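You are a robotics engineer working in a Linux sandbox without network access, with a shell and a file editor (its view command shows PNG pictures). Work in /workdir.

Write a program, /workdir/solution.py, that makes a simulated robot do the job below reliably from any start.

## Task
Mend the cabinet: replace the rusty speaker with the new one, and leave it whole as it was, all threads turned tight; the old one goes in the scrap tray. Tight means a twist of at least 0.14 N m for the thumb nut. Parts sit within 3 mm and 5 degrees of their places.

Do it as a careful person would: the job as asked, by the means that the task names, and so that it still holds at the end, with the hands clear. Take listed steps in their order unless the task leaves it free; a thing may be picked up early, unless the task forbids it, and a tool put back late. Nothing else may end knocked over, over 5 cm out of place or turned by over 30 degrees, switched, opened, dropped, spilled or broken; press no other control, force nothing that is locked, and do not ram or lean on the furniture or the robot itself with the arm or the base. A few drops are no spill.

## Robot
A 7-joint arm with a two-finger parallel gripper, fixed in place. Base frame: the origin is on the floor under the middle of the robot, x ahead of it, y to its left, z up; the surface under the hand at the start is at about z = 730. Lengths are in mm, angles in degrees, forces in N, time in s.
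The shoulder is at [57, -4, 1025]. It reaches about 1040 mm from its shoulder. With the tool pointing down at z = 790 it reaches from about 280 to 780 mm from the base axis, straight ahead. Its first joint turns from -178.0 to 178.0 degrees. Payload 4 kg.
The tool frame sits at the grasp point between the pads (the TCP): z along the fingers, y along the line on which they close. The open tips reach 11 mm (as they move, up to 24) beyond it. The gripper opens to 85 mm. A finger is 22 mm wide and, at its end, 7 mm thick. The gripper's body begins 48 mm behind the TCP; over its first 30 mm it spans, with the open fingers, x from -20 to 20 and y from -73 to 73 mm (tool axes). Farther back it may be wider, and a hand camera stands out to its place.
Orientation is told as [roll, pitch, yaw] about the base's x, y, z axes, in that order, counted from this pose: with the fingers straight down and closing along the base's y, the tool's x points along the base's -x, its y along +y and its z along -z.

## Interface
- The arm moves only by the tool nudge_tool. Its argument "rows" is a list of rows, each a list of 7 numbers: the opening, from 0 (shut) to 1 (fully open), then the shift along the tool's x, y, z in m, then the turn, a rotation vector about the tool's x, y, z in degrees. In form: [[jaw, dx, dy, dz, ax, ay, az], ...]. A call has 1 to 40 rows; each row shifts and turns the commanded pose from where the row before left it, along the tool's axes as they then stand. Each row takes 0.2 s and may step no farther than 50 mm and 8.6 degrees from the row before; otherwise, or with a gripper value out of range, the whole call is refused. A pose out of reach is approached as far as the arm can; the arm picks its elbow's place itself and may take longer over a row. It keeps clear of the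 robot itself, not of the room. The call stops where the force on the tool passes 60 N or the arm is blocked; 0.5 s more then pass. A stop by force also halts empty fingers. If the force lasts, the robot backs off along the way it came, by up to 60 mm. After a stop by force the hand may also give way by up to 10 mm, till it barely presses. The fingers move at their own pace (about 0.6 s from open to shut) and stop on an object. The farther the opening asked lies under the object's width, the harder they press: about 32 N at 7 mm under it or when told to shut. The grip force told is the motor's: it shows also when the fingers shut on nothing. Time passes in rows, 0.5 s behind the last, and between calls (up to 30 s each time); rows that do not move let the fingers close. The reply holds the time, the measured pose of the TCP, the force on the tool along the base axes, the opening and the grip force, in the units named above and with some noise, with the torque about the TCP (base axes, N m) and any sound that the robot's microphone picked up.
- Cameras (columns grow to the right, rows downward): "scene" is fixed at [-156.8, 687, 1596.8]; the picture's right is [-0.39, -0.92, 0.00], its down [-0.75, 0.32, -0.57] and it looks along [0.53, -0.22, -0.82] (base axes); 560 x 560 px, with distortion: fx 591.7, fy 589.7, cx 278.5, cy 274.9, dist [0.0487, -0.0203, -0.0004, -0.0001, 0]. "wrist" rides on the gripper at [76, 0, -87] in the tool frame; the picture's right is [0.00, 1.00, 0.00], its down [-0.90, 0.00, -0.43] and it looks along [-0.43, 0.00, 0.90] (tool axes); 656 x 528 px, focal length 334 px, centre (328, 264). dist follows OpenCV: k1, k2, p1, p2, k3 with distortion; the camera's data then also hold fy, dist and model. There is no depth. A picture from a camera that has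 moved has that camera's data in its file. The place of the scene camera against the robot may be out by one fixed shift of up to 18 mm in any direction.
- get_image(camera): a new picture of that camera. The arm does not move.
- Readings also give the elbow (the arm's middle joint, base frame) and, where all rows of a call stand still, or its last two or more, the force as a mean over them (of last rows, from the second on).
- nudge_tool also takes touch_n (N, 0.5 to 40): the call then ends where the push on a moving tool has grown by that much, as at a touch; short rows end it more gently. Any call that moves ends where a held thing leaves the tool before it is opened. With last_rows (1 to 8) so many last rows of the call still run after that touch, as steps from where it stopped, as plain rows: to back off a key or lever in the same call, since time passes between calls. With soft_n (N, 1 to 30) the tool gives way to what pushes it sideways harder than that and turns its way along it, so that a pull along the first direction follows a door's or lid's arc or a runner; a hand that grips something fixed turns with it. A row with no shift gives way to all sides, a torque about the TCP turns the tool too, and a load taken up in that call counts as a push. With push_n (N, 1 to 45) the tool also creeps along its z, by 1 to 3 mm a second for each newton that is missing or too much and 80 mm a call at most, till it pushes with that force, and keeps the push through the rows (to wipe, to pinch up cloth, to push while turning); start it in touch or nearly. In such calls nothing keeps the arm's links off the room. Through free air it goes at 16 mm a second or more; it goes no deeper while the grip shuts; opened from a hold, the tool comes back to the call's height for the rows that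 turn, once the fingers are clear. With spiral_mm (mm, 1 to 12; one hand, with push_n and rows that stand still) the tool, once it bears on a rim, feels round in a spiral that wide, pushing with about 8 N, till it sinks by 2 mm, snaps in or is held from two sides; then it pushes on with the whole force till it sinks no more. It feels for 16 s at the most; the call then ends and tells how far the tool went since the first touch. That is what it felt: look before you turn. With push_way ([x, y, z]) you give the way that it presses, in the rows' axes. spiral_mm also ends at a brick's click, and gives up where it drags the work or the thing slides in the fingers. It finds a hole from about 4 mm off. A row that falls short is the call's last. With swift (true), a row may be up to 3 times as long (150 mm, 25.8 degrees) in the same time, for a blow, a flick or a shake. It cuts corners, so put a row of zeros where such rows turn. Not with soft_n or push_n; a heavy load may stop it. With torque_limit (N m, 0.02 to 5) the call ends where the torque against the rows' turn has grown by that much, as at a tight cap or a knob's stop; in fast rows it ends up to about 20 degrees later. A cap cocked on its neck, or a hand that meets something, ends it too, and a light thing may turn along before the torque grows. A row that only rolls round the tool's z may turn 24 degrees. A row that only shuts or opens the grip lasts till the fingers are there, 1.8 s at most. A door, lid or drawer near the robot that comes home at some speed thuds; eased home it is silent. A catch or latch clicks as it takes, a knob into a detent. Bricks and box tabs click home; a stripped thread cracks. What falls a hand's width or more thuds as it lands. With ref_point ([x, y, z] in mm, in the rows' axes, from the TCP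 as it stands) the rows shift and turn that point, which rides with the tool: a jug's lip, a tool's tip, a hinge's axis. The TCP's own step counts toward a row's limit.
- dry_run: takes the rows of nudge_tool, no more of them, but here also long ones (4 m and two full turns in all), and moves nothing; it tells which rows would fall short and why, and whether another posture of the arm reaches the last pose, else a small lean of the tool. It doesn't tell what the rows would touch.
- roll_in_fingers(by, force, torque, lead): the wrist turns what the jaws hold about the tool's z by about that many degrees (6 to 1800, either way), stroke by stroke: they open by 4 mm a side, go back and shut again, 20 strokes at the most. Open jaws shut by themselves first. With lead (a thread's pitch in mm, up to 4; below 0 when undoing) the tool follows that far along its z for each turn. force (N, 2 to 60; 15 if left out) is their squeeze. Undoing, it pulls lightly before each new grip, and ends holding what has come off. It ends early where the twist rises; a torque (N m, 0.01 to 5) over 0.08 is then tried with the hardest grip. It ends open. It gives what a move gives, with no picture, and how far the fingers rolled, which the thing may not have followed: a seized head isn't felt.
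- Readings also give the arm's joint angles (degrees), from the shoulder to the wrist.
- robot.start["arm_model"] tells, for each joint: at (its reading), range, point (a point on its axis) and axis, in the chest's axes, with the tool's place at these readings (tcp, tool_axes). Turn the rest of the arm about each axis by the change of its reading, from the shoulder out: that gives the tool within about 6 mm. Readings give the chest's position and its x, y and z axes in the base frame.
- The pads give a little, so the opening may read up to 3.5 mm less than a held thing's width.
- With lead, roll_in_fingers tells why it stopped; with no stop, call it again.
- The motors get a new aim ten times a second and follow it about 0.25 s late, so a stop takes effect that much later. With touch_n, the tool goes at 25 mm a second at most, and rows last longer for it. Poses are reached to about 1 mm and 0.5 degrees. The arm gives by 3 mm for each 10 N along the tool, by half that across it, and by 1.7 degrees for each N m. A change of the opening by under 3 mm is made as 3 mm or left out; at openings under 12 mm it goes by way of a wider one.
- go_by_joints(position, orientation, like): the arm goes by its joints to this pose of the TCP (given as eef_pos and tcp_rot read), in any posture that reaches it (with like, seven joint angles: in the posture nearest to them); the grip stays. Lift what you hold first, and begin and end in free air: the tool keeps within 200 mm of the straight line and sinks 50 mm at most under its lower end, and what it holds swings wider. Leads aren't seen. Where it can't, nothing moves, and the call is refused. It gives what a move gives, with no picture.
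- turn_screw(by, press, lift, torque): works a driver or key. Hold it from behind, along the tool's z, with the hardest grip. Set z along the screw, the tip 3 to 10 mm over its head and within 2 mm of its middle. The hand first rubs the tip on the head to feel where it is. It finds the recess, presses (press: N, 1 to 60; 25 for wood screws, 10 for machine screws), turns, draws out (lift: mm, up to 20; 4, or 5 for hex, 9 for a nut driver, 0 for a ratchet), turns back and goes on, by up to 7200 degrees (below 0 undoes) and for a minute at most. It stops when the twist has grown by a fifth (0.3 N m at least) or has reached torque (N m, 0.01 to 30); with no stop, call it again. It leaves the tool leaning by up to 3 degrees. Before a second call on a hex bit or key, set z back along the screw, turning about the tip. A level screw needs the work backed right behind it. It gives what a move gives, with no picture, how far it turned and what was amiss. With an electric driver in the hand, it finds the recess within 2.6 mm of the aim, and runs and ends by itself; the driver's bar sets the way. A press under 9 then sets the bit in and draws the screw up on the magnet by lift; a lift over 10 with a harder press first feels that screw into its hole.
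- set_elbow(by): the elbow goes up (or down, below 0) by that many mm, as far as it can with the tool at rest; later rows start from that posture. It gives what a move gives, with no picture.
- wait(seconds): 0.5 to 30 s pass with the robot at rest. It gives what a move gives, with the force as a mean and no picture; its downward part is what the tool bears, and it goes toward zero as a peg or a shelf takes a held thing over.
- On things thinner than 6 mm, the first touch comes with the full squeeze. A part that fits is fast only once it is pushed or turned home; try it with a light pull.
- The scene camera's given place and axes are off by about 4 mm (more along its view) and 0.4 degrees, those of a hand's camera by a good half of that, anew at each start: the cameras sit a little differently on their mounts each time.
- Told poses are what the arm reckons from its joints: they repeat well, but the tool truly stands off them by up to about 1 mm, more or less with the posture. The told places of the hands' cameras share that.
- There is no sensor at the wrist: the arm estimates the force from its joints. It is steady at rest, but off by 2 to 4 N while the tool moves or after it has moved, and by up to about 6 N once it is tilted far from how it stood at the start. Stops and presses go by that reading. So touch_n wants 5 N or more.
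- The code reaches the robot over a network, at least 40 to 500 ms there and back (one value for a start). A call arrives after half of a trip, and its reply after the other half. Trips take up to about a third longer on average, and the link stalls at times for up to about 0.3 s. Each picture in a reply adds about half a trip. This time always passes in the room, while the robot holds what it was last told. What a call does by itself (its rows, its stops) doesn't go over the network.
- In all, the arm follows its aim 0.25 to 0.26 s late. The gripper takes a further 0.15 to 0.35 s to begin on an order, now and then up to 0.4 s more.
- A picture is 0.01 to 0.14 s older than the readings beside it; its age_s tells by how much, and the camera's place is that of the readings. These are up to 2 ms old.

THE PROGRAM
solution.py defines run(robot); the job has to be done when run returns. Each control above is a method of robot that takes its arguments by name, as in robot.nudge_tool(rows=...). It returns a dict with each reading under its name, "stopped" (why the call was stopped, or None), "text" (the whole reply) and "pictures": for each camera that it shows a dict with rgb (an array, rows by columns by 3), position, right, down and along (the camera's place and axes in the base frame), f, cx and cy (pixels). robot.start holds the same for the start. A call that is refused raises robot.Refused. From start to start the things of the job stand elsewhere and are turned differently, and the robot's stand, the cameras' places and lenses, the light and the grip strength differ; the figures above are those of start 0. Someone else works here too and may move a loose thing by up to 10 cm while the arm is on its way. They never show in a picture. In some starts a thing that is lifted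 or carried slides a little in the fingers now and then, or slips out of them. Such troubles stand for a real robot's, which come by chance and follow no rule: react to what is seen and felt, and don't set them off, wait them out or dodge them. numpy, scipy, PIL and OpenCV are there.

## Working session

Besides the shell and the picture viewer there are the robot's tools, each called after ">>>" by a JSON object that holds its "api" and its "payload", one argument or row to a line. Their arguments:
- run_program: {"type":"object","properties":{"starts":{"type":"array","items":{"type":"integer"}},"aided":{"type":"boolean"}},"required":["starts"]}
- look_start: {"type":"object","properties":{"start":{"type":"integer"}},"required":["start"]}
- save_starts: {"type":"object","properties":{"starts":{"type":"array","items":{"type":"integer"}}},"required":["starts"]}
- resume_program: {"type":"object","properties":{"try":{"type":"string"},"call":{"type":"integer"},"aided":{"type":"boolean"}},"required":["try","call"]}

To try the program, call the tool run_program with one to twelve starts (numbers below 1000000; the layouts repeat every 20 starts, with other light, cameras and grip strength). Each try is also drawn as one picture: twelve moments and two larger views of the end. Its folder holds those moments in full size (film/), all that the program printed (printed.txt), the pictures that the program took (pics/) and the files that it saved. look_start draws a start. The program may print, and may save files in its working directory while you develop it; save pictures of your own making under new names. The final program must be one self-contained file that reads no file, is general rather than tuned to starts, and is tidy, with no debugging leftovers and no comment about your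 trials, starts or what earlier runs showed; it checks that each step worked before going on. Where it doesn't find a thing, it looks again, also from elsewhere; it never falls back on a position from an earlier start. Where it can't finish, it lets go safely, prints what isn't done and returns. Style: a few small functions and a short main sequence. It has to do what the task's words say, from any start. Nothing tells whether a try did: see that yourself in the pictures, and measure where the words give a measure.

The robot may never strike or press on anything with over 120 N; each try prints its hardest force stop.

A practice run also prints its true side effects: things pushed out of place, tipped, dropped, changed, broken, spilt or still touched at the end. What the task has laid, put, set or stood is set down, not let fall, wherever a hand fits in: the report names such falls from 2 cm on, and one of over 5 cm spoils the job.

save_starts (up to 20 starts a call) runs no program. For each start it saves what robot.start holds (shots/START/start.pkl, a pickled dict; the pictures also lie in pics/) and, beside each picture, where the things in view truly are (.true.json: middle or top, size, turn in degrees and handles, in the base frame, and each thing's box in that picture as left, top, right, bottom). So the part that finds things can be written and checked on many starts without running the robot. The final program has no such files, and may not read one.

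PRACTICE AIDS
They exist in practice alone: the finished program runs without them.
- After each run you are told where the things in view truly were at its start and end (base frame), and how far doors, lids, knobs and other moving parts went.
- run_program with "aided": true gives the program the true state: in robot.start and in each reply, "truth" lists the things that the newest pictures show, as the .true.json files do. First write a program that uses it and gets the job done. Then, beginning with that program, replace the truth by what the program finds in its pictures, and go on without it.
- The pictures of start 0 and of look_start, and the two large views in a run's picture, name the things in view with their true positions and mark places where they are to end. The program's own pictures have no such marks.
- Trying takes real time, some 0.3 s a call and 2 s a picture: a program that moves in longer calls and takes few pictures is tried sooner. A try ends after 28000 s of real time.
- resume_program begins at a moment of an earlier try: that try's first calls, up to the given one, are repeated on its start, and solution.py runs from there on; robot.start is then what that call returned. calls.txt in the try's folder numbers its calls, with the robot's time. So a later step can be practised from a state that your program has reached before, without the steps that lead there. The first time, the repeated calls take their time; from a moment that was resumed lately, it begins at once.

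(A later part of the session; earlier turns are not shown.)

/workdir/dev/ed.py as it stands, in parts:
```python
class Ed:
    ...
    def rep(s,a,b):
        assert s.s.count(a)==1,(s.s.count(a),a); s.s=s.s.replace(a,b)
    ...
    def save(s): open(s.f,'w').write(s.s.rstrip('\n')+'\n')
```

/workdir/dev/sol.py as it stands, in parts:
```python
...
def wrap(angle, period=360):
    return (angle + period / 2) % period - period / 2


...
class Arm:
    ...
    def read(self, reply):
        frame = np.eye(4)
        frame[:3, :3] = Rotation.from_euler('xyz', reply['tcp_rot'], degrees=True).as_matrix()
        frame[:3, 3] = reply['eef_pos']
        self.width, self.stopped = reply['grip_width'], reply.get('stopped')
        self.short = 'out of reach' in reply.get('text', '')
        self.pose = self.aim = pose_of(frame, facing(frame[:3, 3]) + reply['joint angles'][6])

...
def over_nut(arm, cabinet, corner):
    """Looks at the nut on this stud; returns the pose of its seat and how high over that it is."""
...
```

```bash
cd /workdir/dev; wc -l sol.py; sed -n 1,330p sol.py
```

```text
903 sol.py
"""Swaps the rusty speaker of a cabinet for the new one.

Lengths are in mm, angles in degrees. A pose is [x, y, z, yaw, tilt about x, tilt about y] with z up; that of
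a part lies in the middle of its underside, that of the cabinet in the middle of its baffle.
"""
from collections import namedtuple
from contextlib import suppress

import cv2
import numpy as np
from scipy import fft
from scipy.ndimage import uniform_filter
from scipy.optimize import least_squares, minimize
from scipy.spatial.transform import Rotation

BENCH = 735                                             # rough height of the work; the true one is felt
BAFFLE, WALL, STUD = 16, 24, 15                         # baffle over the mat; walls and studs over the baffle
OVER_WALL, OVER_STUD = WALL + 16, STUD + 7              # heights at which the speakers and the nuts are carried
FLANGE, MAGNET, NUT_TOP = 4, 58, 18.8                   # heights within the parts
CORNERS = [(60, -60), (-60, 60), (-60, -60), (60, 60)]  # the studs, crosswise
PITCH, THREAD = 0.8, 5                                  # a nut's travel: per turn and in all
STROKE, ADVANCE = 288, 0.64                             # one turn of the wrist, and how far it takes a nut
PARKING = (92, 39)                                      # where a nut waits on the baffle, beside its stud
TIPS, NUT_GRIP, SEAT_GRIP = 24, 28, 32                  # the TCP over the fingertips, a held nut's foot and its seat
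SHOULDER, REACH, HAND = (60, 0, 1025), 724, 310         # the wrist, HAND behind the TCP, stays within REACH
DOWN = np.diag([-1.0, 1.0, -1.0])                       # tool axes in the hand's upright frame


class Trouble(Exception):
    """A step has not worked."""


# ---------------------------------------------------------------- poses

def turn(*rotvec):
    return Rotation.from_rotvec(rotvec, degrees=True).as_matrix()


def wrap(angle, period=360):
    return (angle + period / 2) % period - period / 2


def at(x=0, y=0, z=0, yaw=0):
    return np.array([x, y, z, yaw, 0, 0], float)


def matrix(pose):
    frame = np.eye(4)
    frame[:3, :3], frame[:3, 3] = turn(pose[4], pose[5], 0) @ turn(0, 0, pose[3]), pose[:3]
    return frame


def pose_of(frame, near_yaw):
    tilt = np.degrees(np.cross([0, 0, 1], frame[:3, 2]) / np.sinc(np.arccos(min(frame[2, 2], 1)) / np.pi))
    level = turn(*-tilt) @ frame[:3, :3]
    yaw = near_yaw + wrap(np.degrees(np.arctan2(level[1, 0], level[0, 0])) - near_yaw)
    return np.r_[frame[:3, 3], yaw, tilt[:2]]


def within(frame, pose):
    """The pose in the base frame of what has this pose in the given frame."""
    return pose_of(matrix(frame) @ matrix(pose), frame[3] + pose[3])


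def inverse(pose):
    return pose_of(np.linalg.inv(matrix(pose)), -pose[3])


def placed(points, pose):
    frame = matrix(pose)
    return points[..., :3] @ frame[:3, :3].T + frame[:3, 3]


def apart(a, b):
    return np.hypot(a[0] - b[0], a[1] - b[1])


def facing(place):
    """The hand's yaw over this place with the wrist in mid-range; the camera is then on the far side."""
    return np.degrees(np.arctan2(place[1], place[0])) - 180


def squared(pose):
    """The pose made level, and turned by the quarter turns that bring it nearest to facing."""
    return at(*pose[:3], facing(pose) + wrap(pose[3] - facing(pose), 90))


def leaning(pose, lean):
    """The level pose with its z leaning toward its x."""
    return np.r_[pose[:4], lean * turn(0, 0, pose[3])[:2, 1]]


def in_reach(hand):
    return np.linalg.norm(within(hand, at(z=HAND))[:3] - SHOULDER) < REACH


def reaching(place, offset):
    """The hand's pose at this offset from the place, leaning as far as the arm's reach asks."""
    hands = [within(leaning(at(*place[:3], facing(place)), lean), offset) for lean in range(0, 42, 2)]
    return next(filter(in_reach, hands), hands[-1])


def aloft(hand, height):
    """The hand's pose at this height at least, leaning if it would else be out of reach."""
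    hand = hand + at(z=max(height - hand[2], 0))
    return hand if in_reach(hand) else reaching(hand, at(yaw=hand[3] - facing(hand)))


# ---------------------------------------------------------------- what the things look like
# An outline has a row for each edge point: its place, its direction, and the side it is seen from
# (1 its left, -1 its right, 0 both).

def arc(x, y, z, radius, count, first=0, last=360):
    angle = np.radians(first + (np.arange(count) + 0.5) * (last - first) / count)
    cos, sin, zero = np.cos(angle), np.sin(angle), np.zeros(count)
    return np.column_stack([x + radius * cos, y + radius * sin, z + zero, -sin, cos, zero, zero])


def box(half_x, half_y, z, side=0):
    sides = (1, 0, half_x, half_y), (0, 1, half_y, half_x), (-1, 0, half_x, half_y), (0, -1, half_y, half_x)
    return np.array([[out * x - along * y, out * y + along * x, z, -y, x, 0, side]
                     for x, y, out, half in sides for along in np.linspace(22 - half, half - 22, 30)])


def nut_edges(x=0, y=0, z=0):
    return np.vstack([arc(x, y, z + NUT_TOP, 10.1, 32), arc(x, y, z + NUT_TOP, 2.55, 16)])


def speaker_edges():
    parts = [arc(0, 0, FLANGE, 67.7, 32), arc(0, 0, MAGNET, 26.2, 32)]
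    for x, y in CORNERS:
        out = facing((-x, -y))
        parts += [arc(0, 0, FLANGE, 79.7, 16, out + 12, out + 78), arc(x, y, FLANGE, 9.5, 16, out - 95, out + 95),
                  arc(x, y, FLANGE, 2.9, 12)]
    return np.vstack(parts)


WALLS = np.vstack([box(108, 98, 0, side=1), box(108, 98, WALL, side=-1), box(120, 110, WALL, side=1)])
SPEAKER = speaker_edges()
SPEAKER_RINGS = np.vstack([arc(0, 0, FLANGE, 79.7, 40), arc(0, 0, FLANGE, 67.7, 32), arc(0, 0, MAGNET, 26.2, 32)])
SEATED_NUTS = np.vstack([nut_edges(x, y, FLANGE) for x, y in CORNERS])
STUD_TIPS = np.vstack([arc(x, y, STUD, 2, 24) for x, y in CORNERS])
NUT_BODY = np.array([np.vstack([arc(0, 0, z - NUT_TOP / 2, radius, 16)[:, :3] for z in ends])
                     for radius, *ends in ((6, 0, 2), (4.5, 2, 10), (11, 10, 18.4))])   # collar, neck and head

# symmetry: the turn after which the edges repeat; slack: how far each figure of the pose may be out;
# patch, redness: where the colour is read, and the bounds of red over green there; cell: the step of the search;
# height: of the hand for a close look; width: in the fingers; share: of the edges that has to be seen.
Thing = namedtuple('Thing', 'name edges symmetry slack patch redness cell height width share', defaults=(None, 0.65))
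CABINET = Thing('cabinet', WALLS, 180, (9, 9, 2, 3), box(100, 92, 0), (1, 1.45), 2.5, 160)
TRAY = Thing('scrap tray', box(100.2, 100.2, 23), 90, (9, 9, 0, 3), arc(0, 0, 4, 92, 24), (1.6, 99), 2.5, 200)
NEW = Thing('new speaker', SPEAKER, 90, (9, 9, 5, 5, 3, 3), arc(0, 0, FLANGE, 74, 24), (0, 1.22), 2, 150, 56)
OLD = NEW._replace(name='rusty speaker', edges=np.vstack([SPEAKER, arc(0, 0, MAGNET, 19, 48)]),
                   redness=(1.22, 1.9), share=0.48)
NUT = Thing('thumb nut', nut_edges(), 1, (5, 5), arc(0, 0, NUT_TOP, 7, 12), (0, 1.9), 0.8, 85, 22, 0.82)


# ---------------------------------------------------------------- seeing

class View:
    """A wrist picture; opening is that of the fingers in it, mount the camera's offset from its told place."""

    def __init__(self, picture, opening, mount):
        self.picture, self.opening, self.mount = picture, opening, mount
        self.rgb = cv2.GaussianBlur(picture['rgb'].astype(np.float32), (0, 0), 0.7)
        self.eye = np.array(picture['position'])
        self.axes = np.column_stack([picture['right'], picture['down'], picture['along']])

    def project(self, points):
        local = ((points - self.eye) @ self.axes - self.mount[:3]) @ turn(*self.mount[3:])
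        flat = local[..., :2] / np.maximum(local[..., 2:], 1)
        return flat * self.picture['f'] + [self.picture['cx'], self.picture['cy']]

    def shows(self, pixels):
        """Which pixels lie in the picture and are not hidden by the fingers."""
        column, row = pixels[..., 0], pixels[..., 1]
        middle = self.rgb.shape[1] / 2
        between = (abs(column - middle) < 1.3 * self.opening) & (row < 480)
        return (abs(column - middle) < middle - 4) & (row > 3) & ((row < 296) | between)

    def sample(self, pixels):
        return cv2.remap(self.rgb, pixels.astype(np.float32), None, cv2.INTER_LINEAR, borderMode=cv2.BORDER_REPLICATE)

    def from_above(self, pose, cell, size):
        """The plane of this pose as seen from above, and which of its cells the picture shows."""
        x, y = np.meshgrid(*[(np.arange(size) - size // 2) * cell] * 2)
        pixels = self.project(placed(np.dstack([x, y, 0 * x]), pose))
        return self.sample(pixels), self.shows(pixels)


def match(view, edges, pose, reach):
    """Pairs the edge points in view with the strongest picture edge within reach pixels across them."""
    points, ahead = placed(edges, pose), placed(edges[:, :3] + 0.1 * edges[:, 3:6], pose)
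    pixels = view.project(points)
    across = (view.project(ahead) - pixels)[:, ::-1] * [1, -1]
    across /= np.linalg.norm(across, axis=1, keepdims=True)
    shown = view.shows(pixels) & (edges[:, 6] * np.cross(ahead - points, view.eye - points)[:, 2] >= 0)
    steps = np.arange(-reach - 1, reach + 1.1, 0.5)
    profile = view.sample(pixels[:, None] + steps[:, None] * across[:, None])
    slope = np.linalg.norm(profile[:, 2:] - profile[:, :-2], axis=2)
    before, peak, after = slope[:, :-2], slope[:, 1:-1], slope[:, 2:]
    worth = peak * ((peak >= before) & (peak > after) & (peak > 6)) * np.exp(-0.5 * (steps[2:-2] / reach) ** 2)
    best = np.arange(len(edges)), worth.argmax(1)
    shift = steps[2:-2][best[1]] + 0.25 * (before - after)[best] / np.minimum((before - 2 * peak + after)[best], -1e-6)
    good = shown & (worth[best] > 0)
    return edges[good], (pixels + shift[:, None] * across)[good], across[good], shown.sum()


def fit(views, edges, guess, slack, reaches=(8, 4, 2, 2)):
    """The pose that lays the edges on those in the views, and the share of the shown ones that then agree.

    slack tells how far each figure of the pose may be out; six more figures free the camera's mount too.
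    """
    start, slack, step = np.r_[guess, views[0].mount], np.r_[slack, np.zeros(12 - len(slack))], np.zeros(12)

    def adopt(step):
        for view in views:
            view.mount = (start + step * slack)[6:]
        return (start + step * slack)[:6]

    def misfit(step):
        pose = adopt(step)
        return np.concatenate([((view.project(placed(points, pose)) - seen) * across).sum(1)
                               for view, (points, seen, across, _) in zip(views, matches)])

    def cost(step, scale):
        miss = misfit(step) / scale
        return np.r_[np.sign(miss) * scale * np.sqrt(np.log1p(miss ** 2)), step]

    for reach in reaches:
        matches = [match(view, edges, adopt(step), reach) for view in views]
        step = least_squares(cost, step, args=[reach / 4], max_nfev=15).x
    shown = max(sum(count for *_, count in matches), len(edges) / 4)
    return adopt(step), (abs(misfit(step)) < 0.8).sum() / shown


def search(view, thing, near, size=384):
    """Yields poses in the plane of near, each with how well the thing's outline suits it, the best first."""
    yaws, plane = np.arange(0, thing.symmetry, 3), near - at(yaw=near[3])
    spectra = np.zeros((len(yaws), size, size), np.complex64)
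    for level in np.unique(thing.edges[:, 2]):
        top, shown = view.from_above(within(plane, at(z=level)), thing.cell, size)
        grain = ((cv2.Sobel(top, -1, 1, 0) + 1j * cv2.Sobel(top, -1, 0, 1)) ** 2).sum(2)
        grain = fft.fft2(uniform_filter(grain * shown / (abs(grain) + 40000), 3))
        edges = thing.edges[thing.edges[:, 2] == level]
        for k, yaw in enumerate(yaws):
            stamp, ways = np.zeros((size, size), np.complex64), placed(edges[:, 3:], at(yaw=yaw))
            column, row = np.round(placed(edges, at(yaw=yaw))[:, :2] / thing.cell).astype(int).T
            np.add.at(stamp, (row, column), -(ways[:, 0] + 1j * ways[:, 1]) ** 2)
            spectra[k] += grain * fft.fft2(stamp).conj()
    scores = fft.ifft2(spectra).real
    for _ in range(40):
        k, row, column = np.unravel_index(scores.argmax(), scores.shape)
        yield within(plane, at(*(np.array([column, row]) - size // 2) * thing.cell, 0, yaws[k])), scores.max()
        alike = abs(wrap(yaws - yaws[k], thing.symmetry)) < 46
        scores[alike, max(row - 3, 0):row + 4, max(column - 3, 0):column + 4] = -np.inf


def coloured(view, thing, pose):
    pixels = view.project(placed(thing.patch, pose))
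    colours = view.sample(pixels[None])[0][view.shows(pixels)] + 1
    return len(colours) > 3 and thing.redness[0] < np.median(colours[:, 0] / colours[:, 1]) < thing.redness[1]


def find(view, thing, *nears):
    """The thing's pose in this view, or None; of several nuts the nearest."""
    best, most = None, -np.inf
    for near in nears:
        guesses = [guess for guess, _ in search(view, thing, near) if coloured(view, thing, guess)]
        for rank, guess in enumerate(guesses[:6 // len(nears)]):
            pose, share = fit([view], thing.edges, guess, thing.slack, (14 if thing is TRAY else 5, 3, 2, 2))
            pose[3] = near[3] + wrap(pose[3] - near[3], thing.symmetry)
            worth = share - 0.02 * rank - (thing is NUT) * apart(pose, near) / 100
            if share > thing.share and worth > most:
                best, most = pose, worth
    return best


def find_fallen(view, thing, near, floor):
    """The pose of a speaker that may lie on other things, and so be raised and tilted; or None."""
    plain = find(view, thing._replace(share=0.72), near)
    if plain is not None:
        return plain
    rings = thing._replace(edges=SPEAKER_RINGS, symmetry=1)
    planes = [leaning(at(*near[:2], floor + rise + 1.3 * lean, yaw), lean) for rise in (0, 10, 20, 30, 40)
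              for lean in (0, 6, 12, 18, 24) for yaw in range(0, 360, 360 // max(lean, 1))]
    guesses = sorted((next(search(view, rings, plane, 144)) for plane in planes), key=lambda guess: -guess[1])
    return find(view, thing, *(fit([view], rings.edges, pose, (9, 9, 9, 0, 6, 6))[0] for pose, _ in guesses[:6]))


def label(view, speaker):
    """The print on a speaker's magnet, scaled for comparing."""
    grey = view.from_above(within(speaker, at(z=MAGNET)), 0.4, 64)[0].mean(2)
    grey -= uniform_filter(grey, 15)
    return grey / np.linalg.norm(grey)


def brass(rgb):
    """How much each pixel looks like brass, from 0 to 1."""
    red, green, blue = np.moveaxis(rgb + 5, -1, 0)
    return np.clip(np.maximum(0.67, green / red - 0.2) - blue / green, 0, 0.1) * 10


def glint(view, cabinet, near, others):
    """A place round near, in the work's area, that shows brass and is none of the others; or None."""
    plane = at(*near[:2], cabinet[2] + 10)
    top, shown = view.from_above(plane, 2, 300)
    places = plane[:3] + np.dstack(np.meshgrid(*[np.arange(-300, 300, 2)] * 2, 0))
    shown &= (abs(placed(places, inverse(squared(cabinet)))[..., :2] - (50, 0)) < (190, 400)).all(2)
    for other in others:
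        shown &= apart(places.T, other).T > 26
    blobs = uniform_filter(brass(top) * shown, 9) * (1 - apart(places.T, near).T / 800)
    return at(*places.reshape(-1, 3)[blobs.argmax()]) if blobs.max() > 0.12 else None


def nut_body(middle, axis):
    axis = axis / np.linalg.norm(axis)
    return middle + NUT_BODY @ Rotation.align_vectors([axis], [[0, 0, 1]])[0].as_matrix().T


def fit_body(views, near):
    """The middle and axis at which a fallen nut best covers the brass in the views, and how well it does."""
    corners = [np.round(view.project(near[:3])) - 64 for view in views]
    grid = np.dstack(np.meshgrid(*[np.arange(128)] * 2))
    crops = np.array([view.sample(corner + grid) for view, corner in zip(views, corners)])
    glare = crops[..., 1] > np.maximum(0.94 * crops[..., 0], 200)
    weights = brass(crops) - 0.35 * ~glare

    def covered(figures):
        body, masks = nut_body(figures[:3], figures[3:]), np.zeros(weights.shape, np.uint8)
```

```bash
cd /workdir/dev; sed -n 330,640p sol.py
```

```text
        body, masks = nut_body(figures[:3], figures[3:]), np.zeros(weights.shape, np.uint8)
        for view, corner, mask in zip(views, corners, masks):
            for part in view.project(body) - corner:
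                cv2.fillConvexPoly(mask, cv2.convexHull((part * 16).astype(np.int32)), 1, shift=4)
        return weights[masks > 0]

    starts = [np.r_[near[:2], near[2] + rise, axis]
              for rise in (0, -14) for axis in ((0, 0, -10), *arc(0, 0, 0, 10, 6)[:, :3])]
    ends = [minimize(lambda figures: -covered(figures).sum(), start, method='Nelder-Mead',
                     options=dict(initial_simplex=start + 5 * np.eye(7, 6), xatol=0.2, fatol=5)).x for start in starts]
    best = max(ends, key=lambda figures: covered(figures).sum() * (figures[5] < 3 * np.hypot(*figures[3:5])))
    return best[:3], best[3:] / np.linalg.norm(best[3:]), covered(best).mean()


def nut_pose(views, near):
    """How a nut lies: a level pose under its middle with x toward its head, and how far that is up, from 1 to -1."""
    middle, axis, cover = fit_body(views, near)
    heights = nut_body(middle, axis)[..., 2]
    standing, share = fit(views, NUT.edges, at(*middle[:2], heights[-1].max() - NUT_TOP), (5, 5, 5), (10, 6, 3, 2))
    if share > NUT.share:
        return standing, 1
    return (at(*middle[:2], heights.min(), facing(-axis)), axis[2]) if cover > 0.3 else None


# ---------------------------------------------------------------- moving

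class Arm:
    """The robot. line, roll and jaws make rows and move the aim on; send runs them."""

    def __init__(self, robot):
        self.robot, self.mount, self.opening = robot, np.zeros(6), 85
        self.clear = BENCH + 200                          # a height at which the empty hand passes over the work
        self.load = self.place = None                     # what is carried, and its pose, which is kept up to date
        self.held = self.home = None                      # its pose in the hand, and where it may be set down
        self.read(robot.start)

    def read(self, reply):
        frame = np.eye(4)
        frame[:3, :3] = Rotation.from_euler('xyz', reply['tcp_rot'], degrees=True).as_matrix()
        frame[:3, 3] = reply['eef_pos']
        self.width, self.stopped = reply['grip_width'], reply.get('stopped')
        self.short = 'out of reach' in reply.get('text', '')
        self.pose = self.aim = pose_of(frame, facing(frame[:3, 3]) + reply['joint angles'][6])

    def line(self, goal, step=40):
        way = goal - self.aim
        count = int(max(np.linalg.norm(way[:3]) / step, np.linalg.norm(way[3:]) / 7.2)) + 1
        frames = [matrix(pose) for pose in np.linspace(self.aim, goal, count + 1)]
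        steps = [np.linalg.inv(a) @ b for a, b in zip(frames, frames[1:])]
        self.aim = goal
        return [[self.opening / 85, *DOWN @ s[:3, 3] / 1000,
                 *DOWN @ Rotation.from_matrix(s[:3, :3]).as_rotvec(degrees=True)] for s in steps]

    def roll(self, angle, rise=0):
        count = max(int(np.ceil(abs(angle) / 24)), 1)
        self.aim = within(self.aim, at(z=rise, yaw=angle))
        return [[self.opening / 85, 0, 0, -rise / count / 1000, 0, 0, -angle / count]] * count

    def jaws(self, opening):
        self.opening = opening
        return self.roll(0)

    def send(self, rows, free=True, **options):
        """Runs the rows and tells whether they were stopped. In free air the aim learns from the miss."""
        aim = self.aim
        for first in range(0, len(rows), 40):
            self.read(self.robot.nudge_tool(rows=np.array(rows[first:first + 40]).tolist(), **options))
            if self.stopped:
                break
        else:
            self.aim = aim + max(0.3 * free, self.short) * (self.pose - aim)
        if self.load:
            self.place[:] = within(self.pose, self.held)
            if self.width < self.load.width - 7 or 'left the tool' in (self.stopped or ''):
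                name, self.load = self.load.name, None
                raise Trouble(f'the {name} has slipped out of the fingers')
        return bool(self.stopped)

    def move(self, goal, step=40):
        if self.send(self.line(goal, step)) and np.linalg.norm((self.pose - goal)[:3]) > 8:
            raise Trouble(f'the arm did not get to its aim: {self.stopped}')

    def travel(self, goal, height=None):
        """Goes to the goal by way of a safe height."""
        height = height or self.clear
        if apart(self.aim, goal) > 3 or abs(self.aim[3] - goal[3]) > 3:
            if self.aim[2] < height - 2:
                self.move(aloft(self.aim, height))
            self.move(aloft(goal, height))
        self.move(goal)

    def settle(self, goal):
        for _ in range(8):
            self.move(goal)
            if apart(self.pose, goal) < 0.35 and abs(self.pose[3] - goal[3]) < 0.25:
                break

    def lower(self, goal, force=6, margin=5):
        """Feels its way down to the goal and up to margin past it; returns how high over it the hand ends."""
        if self.aim[2] < goal[2] + margin + 2 or not self.send(self.line(goal + at(z=margin), 4), touch_n=force):
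            self.send(self.line(goal - at(z=margin), 1), touch_n=force)
        return self.pose[2] - goal[2]

    def look(self):
        return View(self.robot.get_image(camera='wrist')['pictures']['wrist'], self.width, self.mount)


def lookout(place, height, yaw=0):
    """The hand's pose that has the place in the middle of what the fingers leave of the picture."""
    return reaching(place, within(at(yaw=yaw), at(x=60 - 0.19 * height, z=height)))


def scout(arm, thing, near):
    """Looks for the thing from high up, ever farther to both sides."""
    for swing in (0, 20, -20, 45, -45, 75, -75):
        place = within(at(yaw=swing), near)
        arm.travel(lookout(place, 320))
        pose = find(arm.look(), thing, place)
        if pose is not None:
            return pose
    raise Trouble(f'the {thing.name} is nowhere to be seen')


def locate(arm, thing, pose):
    """Brings the thing's pose up to date: looks from close by until two looks agree. Returns the last view."""
    for _ in range(8):
        arm.travel(lookout(pose, thing.height))
        view = arm.look()
        seen = find(view, thing, pose)
        steady = seen is not None and apart(seen, pose) < 1.5
        pose[:] = scout(arm, thing, pose) if seen is None else seen
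        if steady:
            return view
    raise Trouble(f'the {thing.name} does not keep still')


def lift(arm, thing, pose, home):
    """Draws the gripped thing slowly up from its pose."""
    arm.load, arm.place, arm.held, arm.home = thing, pose, within(inverse(arm.pose), pose), home
    if arm.send(arm.line(arm.aim + at(z=STUD + 4), 3), touch_n=10 if thing is NUT else 14):
        arm.load = None
        raise Trouble(f'the {thing.name} is caught')


def take(arm, thing, pose, hand):
    """Goes down round the thing, shuts the fingers on it and lifts it."""
    arm.send(arm.jaws(thing.width + (12 if thing is NUT else 16)))
    arm.travel(within(hand, at(z=30)))
    if arm.lower(hand, margin=0) > 3:
        raise Trouble(f'the fingers did not get round the {thing.name}')
    arm.settle(at(z=max(arm.pose[2] - hand[2], 0) * bool(arm.stopped)) + hand)
    arm.send(arm.jaws(0), free=False)
    if abs(arm.width - thing.width) > 5.5:
        raise Trouble(f'the fingers have missed the {thing.name}')
    lift(arm, thing, pose, pose.copy())


def release(arm):
    """Opens the fingers a little if they are shut, and lifts the hand clear."""
    arm.load = None
    if arm.opening < arm.width - 3 or arm.width < 5:
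        arm.send(arm.jaws(arm.width + 11), free=False)
    arm.move(arm.aim + at(z=max(arm.clear - arm.aim[2], 0)), 15)


def holding(arm, pose):
    """The hand's pose that puts its load at this pose."""
    return within(pose, inverse(arm.held))


def carry(arm, pose, height):
    """Carries the load, with its underside at this height, till it hangs over the pose."""
    arm.travel(holding(arm, pose + at(z=height - pose[2])), height - arm.held[2])


def set_down(arm, pose, height):
    """Stands the load at the pose; it may touch early if it has slid in the fingers."""
    carry(arm, pose, height)
    if not -6 < arm.lower(holding(arm, pose), margin=8) < 15:
        raise Trouble(f'the {arm.load.name} did not come to rest at its place')
    release(arm)


def let_go(arm):
    """Frees the hand; a load is first set down."""
    if arm.load:
        carry(arm, arm.home, arm.clear - (TIPS + 2 if arm.load is NUT else MAGNET))
        arm.lower(holding(arm, arm.home), margin=10)
    release(arm)


def attempt(arm, step, *things):
    """Runs a step, up to six times if it goes wrong."""
    for count in range(6):
        try:
            if count:
                let_go(arm)
            return step(arm, *things)
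        except Trouble as trouble:
            if count == 5:
                raise
            print(f'Trying again: {trouble}.')


# ---------------------------------------------------------------- the cabinet

def survey(arm):
    """Finds the cabinet, beginning where the scene camera points."""
    scene = arm.robot.start['pictures']['scene']
    eye, along = np.array(scene['position']), np.array(scene['along'])
    middle = (eye + along * (BENCH - eye[2]) / along[2])[:2]
    middle = at(*middle * 620 / np.linalg.norm(middle), BENCH + BAFFLE)
    hand = lookout(middle, 320)
    arm.read(arm.robot.go_by_joints(position=hand[:3].tolist(), orientation=[0, 0, float(wrap(hand[3]))],
                                    like=[float(hand[3] + 180), 30, 0, 60, 0, 90, 0]))
    return scout(arm, CABINET, middle)


def calibrate(arm, cabinet):
    """Feels the cabinet's height, then finds how the camera sits from several views of it.

    Returns the print on the rusty speaker.
    """
    locate(arm, CABINET, cabinet)
    arm.send(arm.jaws(NUT.width))
    magnet = squared(cabinet) + at(z=MAGNET + TIPS)
    arm.travel(magnet + at(z=30))
    height = arm.lower(magnet, margin=12)
    if not arm.stopped:
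        raise Trouble('the rusty speaker was not felt')
    cabinet[2] += height
    arm.clear = cabinet[2] + MAGNET + TIPS + 12
    arm.send(arm.line(magnet + at(z=30)) + arm.jaws(85))
    views = []
    for side, height, yaw in ((0, 145, 90), (70, 100, 0), (0, 145, -90), (-70, 100, 0), (0, 145, 0)):
        arm.travel(lookout(within(squared(cabinet), at(y=side)), height, yaw))
        views.append(arm.look())
    cabinet[:], share = fit(views, np.vstack([WALLS, SEATED_NUTS]), cabinet,
                            (5, 5, 0, 2, 0, 0, 5, 5, 5, 0.6, 0.6, 0.6), (12, 8, 5, 3, 2, 2))
    if share < 0.65:
        raise Trouble('the views of the cabinet do not agree')
    arm.mount = views[0].mount
    return label(views[-1], cabinet)


def check_cabinet(view, cabinet, parts):
    """Brings the cabinet's pose up to date from a close view; tells whether it was there."""
    seen, share = fit([view], np.vstack([WALLS, parts]), cabinet, (5, 5, 0, 2))
    if share > 0.35:
        cabinet[:] = seen
    return share > 0.35


def thread_on(arm, cabinet, place, studs):
    """Lowers the load over the studs to this place in the cabinet, aiming by both as seen in one picture."""
    thing, gripped = arm.load, arm.held
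    for dx, dy in ((0, 0), *arc(0, 0, 0, 0.9, 6, -30, 330)[[3, 0, 2, 5, 4, 1], :2], *arc(0, 0, 0, 1.8, 9)[:, :2]):
        yaw = holding(arm, within(cabinet, place))[3]
        aside = at(*turn(0, 0, yaw)[:, 0] * 18)
        carry(arm, within(cabinet, place) + aside, cabinet[2] + (OVER_STUD if thing is NUT else OVER_WALL))
        view = arm.look()
        load, share = fit([view], thing.edges, within(arm.pose, arm.held), thing.slack, (16, 8, 4, 2, 2))
        arm.held = within(inverse(arm.pose), load)
        if share < 0.5 or thing is NUT and apart(arm.held, gripped) > 2:
            arm.held = gripped
            raise Trouble(f'the {thing.name} has shifted in the fingers')
        if not check_cabinet(view, cabinet, SPEAKER if thing is NUT else STUD_TIPS):
            raise Trouble('the cabinet has moved')
        seen, _ = fit([view], studs, cabinet, (1, 1, 0, 0.2), (3, 2, 2))
        hand = within(holding(arm, within(seen, place)), at(dx, dy))
        arm.move(hand + at(z=arm.aim[2] - hand[2]))
        arm.settle(hand + at(z=STUD + 3 - place[2]))
        if arm.lower(hand, 6 if thing is NUT else 12) < 2.5:
            return
    raise Trouble(f'the {thing.name} does not go over the thread')


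# ---------------------------------------------------------------- a nut that has got away

def parking(cabinet, corner):
    """Where the nut of this stud waits, turned so that the fingers close along the wall."""
    place = within(cabinet, at(*np.sign(corner) * PARKING))
    return at(*place[:3], facing(place) + 45 + wrap(place[3] - facing(place) - 45, 180))


def stray_nut(arm, cabinet, near, others):
    """Looks for a nut ever farther from near, then at it from all round; returns how it lies."""
    arm.send(arm.jaws(85))
    for x, y in ((0, 0), (120, 0), (-40, 90), (-40, -90), (120, 200), (120, -200)):
        arm.travel(lookout(within(squared(at(*near[:2], *cabinet[2:4])), at(x, y)), 200))
        place = glint(arm.look(), cabinet, near, others)
        if place is not None:
            views = []
            for yaw, back in ((-120, -20), (0, 70), (0, -20), (120, -20)):
                arm.travel(reaching(place, within(at(yaw=yaw), at(x=back, z=85))))
                views.append(arm.look())
            lie = nut_pose(views, place)
            if lie and min(apart(lie[0], other) for other in others) > 14:
                return lie
    raise Trouble('a nut is nowhere to be seen')


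def finger_room(cabinet, hand, others):
    """How far the fingers, closing on a nut, keep from the walls, the speaker, its studs and the other nuts."""
    tips = placed(np.array([(x, side * y, 0) for x in np.linspace(-11, 11, 8)
                            for y in range(11, 30, 3) for side in (-1, 1)]), hand).T
    x, y, _ = abs(placed(tips.T, inverse(cabinet)).T)
    return np.min([abs(np.maximum(x - 114, y - 104)) - 6, np.hypot(x - 108, y - 98) - 7, np.hypot(x, y) - 64,
                   np.hypot(x - 60, y - 60) - 3, *(apart(tips, other) - 11 for other in others)])
```

```bash
cd /workdir/dev; sed -n 640,1000p sol.py; cat mk.sh; cat ed.py; cat tail.py
```

```text
def best_grasp(cabinet, nut, up, others):
    """The upright hand's pose that has most room round a stray nut, and is square to it if it lies."""
    def worth(hand):
        askew = abs(wrap(hand[3] - nut[3], 90)) * (abs(up) < 0.9)
        return min(finger_room(cabinet, hand, others), 2) - askew / 40 - apart(hand, nut) / 10

    first = facing(nut) + wrap(nut[3] - facing(nut), 5)
    return max((within(at(*nut[:3], first + yaw), at(x=shift, z=NUT_GRIP - 1 + up))
                for yaw in range(-90, 90, 5) for shift in (0, -4, 4)), key=worth)


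def rake(arm, cabinet, nut):
    """Draws a nut out of a corner under the shut fingertips."""
    way = min((parking(cabinet, corner) for corner in CORNERS), key=lambda place: apart(place, nut)) - nut
    way = at(*way[:2] / np.hypot(*way[:2]))
    top = squared(at(*nut[:3], cabinet[3])) + 3 * way + at(z=20 + TIPS)
    arm.send(arm.jaws(0))
    arm.travel(top + at(z=15))
    arm.lower(top, margin=6)
    arm.send(arm.roll(0, -2) + arm.line(arm.aim + 20 * way, 2), free=False, touch_n=15)
    release(arm)


def tumble(arm, nut, up):
    """Raises a nut's head by a quarter turn: takes it with the hand leaning one way, sets it down leaning the other."""
    tips, end = within(nut, at(x=2.5 + 9.5 * min(up, 0), z=7)), within(leaning(nut + at(z=12), 60), at(z=TIPS))
    take(arm, NUT, nut, within(leaning(tips, 30), at(z=TIPS, yaw=180 * np.sign(facing(nut) - nut[3]))))
    arm.move(end + at(z=22))
    arm.lower(end, margin=8)
    release(arm)


def shift_nut(arm, cabinet, nut, hand, goal):
    beside = min(apart(place, cabinet) for place in np.linspace(nut, goal)) > 60
    take(arm, NUT, nut, hand)
    set_down(arm, goal, cabinet[2] + (WALL if beside else MAGNET) + 10)


def retrieve(arm, cabinet, corner, loose, spot):
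    """Brings a stray nut to its parking place; one that has fallen over is first set upright at the free spot."""
    nut = loose[corner]
    spot = max((at(*spot[:3], facing(spot) + side) for side in (70, -70)),
               key=lambda pose: apart(within(pose, at(x=100)), cabinet))
    for _ in range(10):
        locate(arm, CABINET, cabinet)
        others = [parking(cabinet, c) if c in loose else within(cabinet, at(*c)) for c in CORNERS if c != corner]
        nut[:], up = stray_nut(arm, cabinet, nut, others)
        nut[3] = spot[3] + wrap(nut[3] - spot[3]) * (up > -0.9)
        hand = best_grasp(cabinet, nut, up, others)
        if finger_room(cabinet, hand, others) < 0.3 and apart(nut, cabinet) > 110:
            rake(arm, cabinet, nut)
        elif up == 1:
            nut[3] = hand[3]
            return shift_nut(arm, cabinet, nut, hand, parking(cabinet, corner))
        elif apart(nut, spot) < 40 and abs(nut[3] - spot[3]) < 20:
            tumble(arm, nut, up)
        else:
            yaw = np.clip(wrap(hand[3] + spot[3] - nut[3] - facing(spot)), -STROKE / 2, STROKE / 2)
            shift_nut(arm, cabinet, nut, hand, at(*spot[:3], facing(spot) + yaw + nut[3] - hand[3]))
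    raise Trouble('a nut does not stay upright')


def parked_nut(arm, cabinet, corner, loose, spot):
    """Sees that this stud's nut stands at its parking place, and returns its pose."""
    for _ in range(3):
        place = parking(cabinet, corner)
        arm.travel(lookout(place, NUT.height))
        seen = find(arm.look(), NUT, place)
        if seen is not None and apart(seen, place) < 4:
            loose[corner][:] = at(*seen[:3], place[3])
            return loose[corner]
        retrieve(arm, cabinet, corner, loose, spot)
    raise Trouble('a nut does not stay at its parking place')


# ---------------------------------------------------------------- the nuts

def over_nut(arm, cabinet, corner):
    """Looks at the nut on this stud; returns the pose of its seat and how high over that it is."""
    arm.send(arm.jaws(NUT.width + 10))
    for _ in range(2):
        seat = within(cabinet, at(*corner, FLANGE))
        arm.travel(within(at(*seat[:3], facing(seat)), at(x=10, z=70)))
        view = arm.look()
        if check_cabinet(view, cabinet, SPEAKER):
            seat = within(cabinet, at(*corner, FLANGE))
            raised, share = fit([view], NUT.edges, seat, (0, 0, 3))
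            nut, _ = fit([view], NUT.edges, at(*seat[:2], raised[2] if raised[2] > seat[2] + 1 else seat[2]), (2, 2))
            if share > 0.3:
                return at(*nut[:2], seat[2], facing(seat)), raised[2] - seat[2]
        locate(arm, CABINET, cabinet)
    raise Trouble('there is no nut on a stud that should have one')


def grip_round(arm, seat):
    hand = seat + at(z=SEAT_GRIP)
    arm.settle(hand + at(z=20))
    if arm.lower(hand, margin=0) > 2:
        raise Trouble('the fingers did not get round a nut')


def stroke(arm, seat, way):
    """Takes a new grip on the nut and gives it a turn of the wrist: way 1 undoes it, -1 does it up."""
    arm.send(arm.jaws(NUT.width + 10) + arm.roll(facing(seat) - way * STROKE / 2 - arm.aim[3]))
    rows = arm.line(at(*seat[:2], seat[2] + SEAT_GRIP, arm.aim[3])) + arm.jaws(NUT.width - 8)
    if arm.send(rows + arm.roll(way * STROKE, way * ADVANCE), free=False) or abs(arm.width - NUT.width) > 3:
        raise Trouble('the fingers have lost a nut that they were turning')


def comes_free(arm):
    """Tries the gripped nut with a light pull."""
    before = arm.pose[2]
    arm.send(arm.roll(0, 3.5) + arm.roll(0), free=False)
    if arm.pose[2] > before + 1.2:
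        return True
    arm.send(arm.roll(0, -3.5), free=False)
    return False


def unscrew(arm, cabinet, corner):
    """Undoes a nut and keeps hold of it; returns its pose."""
    seat, raised = over_nut(arm, cabinet, corner)
    grip_round(arm, seat)
    for count in range(1, 16):
        stroke(arm, seat, 1)
        grip = at(z=seat[2] + THREAD - arm.pose[2])
        if raised + count * ADVANCE > THREAD - 0.7 and comes_free(arm):
            arm.send(arm.jaws(0), free=False)
            return within(arm.pose, grip)
    raise Trouble('a nut does not come undone')


def remove_nut(arm, cabinet, corner, loose, spot):
    """Unscrews a nut and stands it beside its stud. loose has the poses of the nuts that are off their studs."""
    if corner not in loose:
        loose[corner] = unscrew(arm, cabinet, corner)
        lift(arm, NUT, loose[corner], parking(cabinet, corner))
        set_down(arm, parking(cabinet, corner), cabinet[2] + OVER_STUD)
    parked_nut(arm, cabinet, corner, loose, spot)


def refit_nut(arm, cabinet, corner, loose, spot):
    """Sets a nut on its stud and runs it down."""
    if corner in loose:
        nut = parked_nut(arm, cabinet, corner, loose, spot)
        place = at(*corner, FLANGE + THREAD, nut[3] - cabinet[3])
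        take(arm, NUT, nut, nut + at(z=NUT_GRIP))
        thread_on(arm, cabinet, place, STUD_TIPS[apart(STUD_TIPS.T, corner) < 5])
        seat, raised, arm.load = at(*loose.pop(corner)[:2], cabinet[2] + FLANGE), THREAD, None
    else:
        seat, raised = over_nut(arm, cabinet, corner)
        grip_round(arm, seat)
    for _ in range(int(min(raised, THREAD) / ADVANCE)):
        stroke(arm, seat, -1)
    if arm.opening < NUT.width and comes_free(arm):
        raise Trouble('a nut has not taken its thread')
    release(arm)


def tighten(arm, cabinet, corner):
    """Turns a nut until the wrist feels it tight, and sees that it is down on the flange."""
    seat, raised = over_nut(arm, cabinet, corner)
    grip_round(arm, seat + at(z=np.clip(raised, 0, THREAD)))
    for torque in (0.26, 0.26, 0.21, 0.17):
        arm.read(arm.robot.roll_in_fingers(by=540, lead=PITCH, force=15, torque=torque))
        tight = 'torque asked' in (arm.stopped or '')
        if tight:
            break
    release(arm)
    if not tight or over_nut(arm, cabinet, corner)[1] > 1.2:
        raise Trouble('a nut is not tight')


# ---------------------------------------------------------------- the speakers

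def locate_speaker(arm, cabinet, thing, speaker):
    """Like locate, for a speaker that may have fallen."""
    arm.send(arm.jaws(85))
    for height in (190, 230, 160):
        arm.travel(lookout(speaker, height))
        seen = find_fallen(arm.look(), thing, speaker, cabinet[2] - BAFFLE)
        if seen is not None:
            speaker[:] = seen
            break
    return locate(arm, thing, speaker)


def take_speaker(arm, thing, speaker, yaw):
    """Takes a speaker by its magnet, with the hand at this yaw, and holds it level."""
    take(arm, thing, speaker, within(speaker, at(z=MAGNET + 1, yaw=yaw - speaker[3])))
    arm.move(holding(arm, at(*speaker[:4]) + at(z=1.6 * np.hypot(*speaker[4:]))))


def scrap(arm, cabinet, old, tray):
    """Lifts the rusty speaker off its studs and lays it in the tray."""
    locate(arm, TRAY, tray)
    locate_speaker(arm, cabinet, OLD, old)
    old[3] = squared(old)[3]
    take_speaker(arm, OLD, old, old[3])
    set_down(arm, squared(tray) + at(z=4), cabinet[2] + OVER_WALL)
    locate(arm, TRAY, tray)
    locate(arm, OLD, old)
    if apart(old, tray) > 25 or old[2] > tray[2] + 9:
        raise Trouble('the rusty speaker does not lie in the tray')


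def bring_near(arm, cabinet, new):
    """Moves the new speaker beside the cabinet if the upright hand does not reach it."""
    hand = reaching(new + at(z=MAGNET + 45), at(z=10)) - at(z=52)
    if np.linalg.norm(hand[4:]) > 1:
        take(arm, NEW, new, hand)
        front = squared(cabinet)
        beside = within(front, at(60, np.sign(within(inverse(front), new)[1]) * 240, -BAFFLE))
        set_down(arm, at(*beside[:3], new[3]), cabinet[2] + OVER_WALL)


def fit_new(arm, cabinet, new, print_of_old):
    """Lays the new speaker over the studs, with its label the way the rusty one's was."""
    locate(arm, CABINET, cabinet)
    locate_speaker(arm, cabinet, NEW, new)
    bring_near(arm, cabinet, new)
    view = locate(arm, NEW, new)
    new[3] += max((0, 90, 180, 270), key=lambda yaw: (label(view, new + at(yaw=yaw)) * print_of_old).sum())
    ends = squared(cabinet)[3] + np.array([-90, 0, 90])
    starts = facing(new) + wrap(ends + new[3] - cabinet[3] - facing(new))
    best = np.argmin(abs(starts - facing(new)) + 0.8 * abs(ends - facing(cabinet)))
    new[3] = cabinet[3] + starts[best] - ends[best]
    take_speaker(arm, NEW, new, starts[best])
    thread_on(arm, cabinet, at(), STUD_TIPS)
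    release(arm)
    locate(arm, NEW, new)
    if apart(new, cabinet) > 3 or new[2] > cabinet[2] + 2.5:
        raise Trouble('the new speaker does not lie on the baffle')


# ---------------------------------------------------------------- the job

def run(robot):
    arm, loose = Arm(robot), {}
    to_do = ['take the nuts off', 'scrap the rusty speaker', 'fit the new one', 'put the nuts on', 'tighten them']
    try:
        cabinet = survey(arm)
        print_of_old = attempt(arm, calibrate, cabinet)
        tray = scout(arm, TRAY, cabinet - at(z=BAFFLE))
        for corner in CORNERS:
            attempt(arm, remove_nut, cabinet, corner, loose, tray + at(z=4))
        to_do.pop(0)
        attempt(arm, scrap, cabinet, cabinet.copy(), tray)
        to_do.pop(0)
        new = scout(arm, NEW, cabinet - at(z=BAFFLE))
        attempt(arm, fit_new, cabinet, new.copy(), print_of_old)
        to_do.pop(0)
        for corner in CORNERS:
            attempt(arm, refit_nut, cabinet, corner, loose, new)
        to_do.pop(0)
        for corner in CORNERS:
            attempt(arm, tighten, cabinet, corner)
        print('The new speaker is in, its nuts are tight, and the rusty one is in the tray.')
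    except (Trouble, robot.Refused) as trouble:
        print(f'Stopped: {trouble}. Not done: {", ".join(to_do)}.')
    with suppress(Trouble, robot.Refused):
        attempt(arm, let_go)
        arm.move(reaching(arm.aim + at(z=150), at()))
#!/bin/bash
cat /workdir/dev/sol.py /workdir/dev/tail.py $@ > /workdir/solution.py; python3 -m pyflakes /workdir/dev/sol.py 2>/dev/null; python3 -c "import sys; sys.path.insert(0,'/workdir'); import solution"
class Ed:
    def __init__(s,f='/workdir/dev/sol.py'): s.f=f; s.s=open(f).read()
    def rep(s,a,b):
        assert s.s.count(a)==1,(s.s.count(a),a); s.s=s.s.replace(a,b)
    def fn(s,name,new):
        a=s.s.index(f'\ndef {name}(')+1; b=s.s.index('\n\n\n',a) if '\n\n\n' in s.s[a:] else len(s.s); s.s=s.s[:a]+new.strip('\n')+s.s[b:]
    def save(s): open(s.f,'w').write(s.s.rstrip('\n')+'\n')


# ================================================================ development log
import time as _time, builtins as _b, sys as _sys, traceback as _tb
_T0 = _time.time(); _N = dict(call=0, pic=0, t=0, truth=None)
np.set_printoptions(precision=2, suppress=True, linewidth=250)
def _log(*a):
    with open('dbg.txt', 'a') as f: _b.print(*a, file=f)
def print(*a):
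    _b.print(f"t={_N['t']}", *a); _log('PRINT', *a)
def _where():
    f = _sys._getframe(2); out = []
    while f and f.f_code.co_name != 'run':
        if f.f_code.co_name not in ('send', 'attempt', '<listcomp>', 'move'): out.append(f.f_code.co_name)
        f = f.f_back
    return '/'.join(out[::-1])
class _Robot:
    def __init__(s, r): s.r = r; s.start = r.start; s.Refused = r.Refused
    def __getattr__(s, name):
        def call(**kw):
            r = getattr(s.r, name)(**kw); _N['call'] += 1
            if name == 'get_image':
                _N['pic'] += 1
                tr = [(t['name'][:5], t['centre'], t.get('yaw'), t.get('tilt')) for t in r.get('truth') or [] if 'centre' in t and t['name'][:5] in ('thumb','rusty','new s','speak')]
                _log(f"#{_N['call']} PIC{_N['pic']} {_where()}", tr)
            else:
                _N['t'] = r['time_s']
                extra = [l for l in r['text'].split('\n') if not l.startswith(('time_s','eef_pos','tcp_rot','contact_force','ft_torque','grip_width','grasp_force','joint angles','elbow','chest','joints allow','mean force'))]
                _log(f"#{_N['call']} [{_time.time()-_T0:.0f}] t={r['time_s']} {_where()} n={len(kw.get('rows', []))} p={r['eef_pos']} r={r['tcp_rot']} F={r['contact_force']} Mz={r['ft_torque'][2]} w={r['grip_width']} g={r['grasp_force']} j={[round(j) for j in r['joint angles']]}", *extra)
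            return r
        return call
_fit, _find, _run = fit, find, run
def fit(views, edges, guess, slack, *a):
    p, s = _fit(views, edges, guess, slack, *a)
    if _sys._getframe(1).f_code.co_name not in ('find', '<listcomp>'):
        _log('   fit', _sys._getframe(1).f_code.co_name, len(edges), p, 'd', p - guess, f'share {s:.2f}', views[0].mount if len(slack) > 6 else '')
    return p, s
def find(view, thing, near):
    p = _find(view, thing, near)
    _log('   find', thing.name, p, '' if p is None else f'share {_fit([view], thing.edges, p, thing.slack, (2,))[1]:.2f}')
    return p
def run(robot):
    try: _run(_Robot(robot))
    except Exception: _log(_tb.format_exc()); raise
    _log('END', _N['t'], _time.time() - _T0)
_attempt = attempt
def attempt(arm, step, *things):
    import pickle
    pickle.dump(dict(call=_N['call'], step=step.__name__, things=things, mount=arm.mount, clear=arm.clear, opening=arm.opening, aim=arm.aim), open(f"state_{_N['call']}_{step.__name__}.pkl", 'wb'))
    _log('STEP', step.__name__, 'after call', _N['call'])
    return _attempt(arm, step, *things)
_fit_body, _glint, _best_grasp = fit_body, glint, best_grasp
def fit_body(views, near):
    t = _time.time(); r = _fit_body(views, near); _log('   body', *r, f'{_time.time() - t:.1f}s'); return r
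def glint(*a):
    r = _glint(*a); _log('   glint', r); return r
def best_grasp(cabinet, nut, up, others):
    r = _best_grasp(cabinet, nut, up, others); _log('   grasp', nut, up, r, 'room', finger_room(cabinet, r, others)); return r
_find_fallen = find_fallen
def find_fallen(*a):
    t = _time.time(); _N['quiet'] = True; r = _find_fallen(*a); _log('   fallen', a[2], r, f'{_time.time() - t:.1f}s'); return r
```

```bash
cd /workdir/dev; cp sol.py sol_v3.py; cat > /tmp/e1.py <<'EOF'
import sys; sys.path.insert(0,'/workdir/dev')
from ed import *
e=Ed()
e.rep("before + 1.2:", "before + 0.8:")
e.rep("over_nut(arm, cabinet, corner)[1] > 1.2", "over_nut(arm, cabinet, corner)[1] > 2.5")
e.rep("""    arm.read(arm.robot.go_by_joints(position=hand[:3].tolist(), orientation=[0, 0, float(wrap(hand[3]))],
                                    like=[float(hand[3] + 180), 30, 0, 60, 0, 90, 0]))
""", """    with suppress(arm.robot.Refused):
        arm.read(arm.robot.go_by_joints(position=hand[:3].tolist(), orientation=[0, 0, float(wrap(hand[3]))],
                                        like=[float(hand[3] + 180), 30, 0, 60, 0, 90, 0]))
""")
e.rep("""    if share > 0.35:
        cabinet[:] = seen
    return share > 0.35""", """    if share > 0.3:
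        cabinet[:] = seen
    return share > 0.3""")
e.save()
EOF
python3 /tmp/e1.py; python3 -m pyflakes sol.py; awk 'length>120{print FILENAME": "FNR": "length}' sol.py; cp sol.py ../solution.py; cd ..; python3 -c "import solution"; ls runs | tail -3
```

```text
021_start37
021_start39
021_start8
python3.13: No module named pyflakes
```

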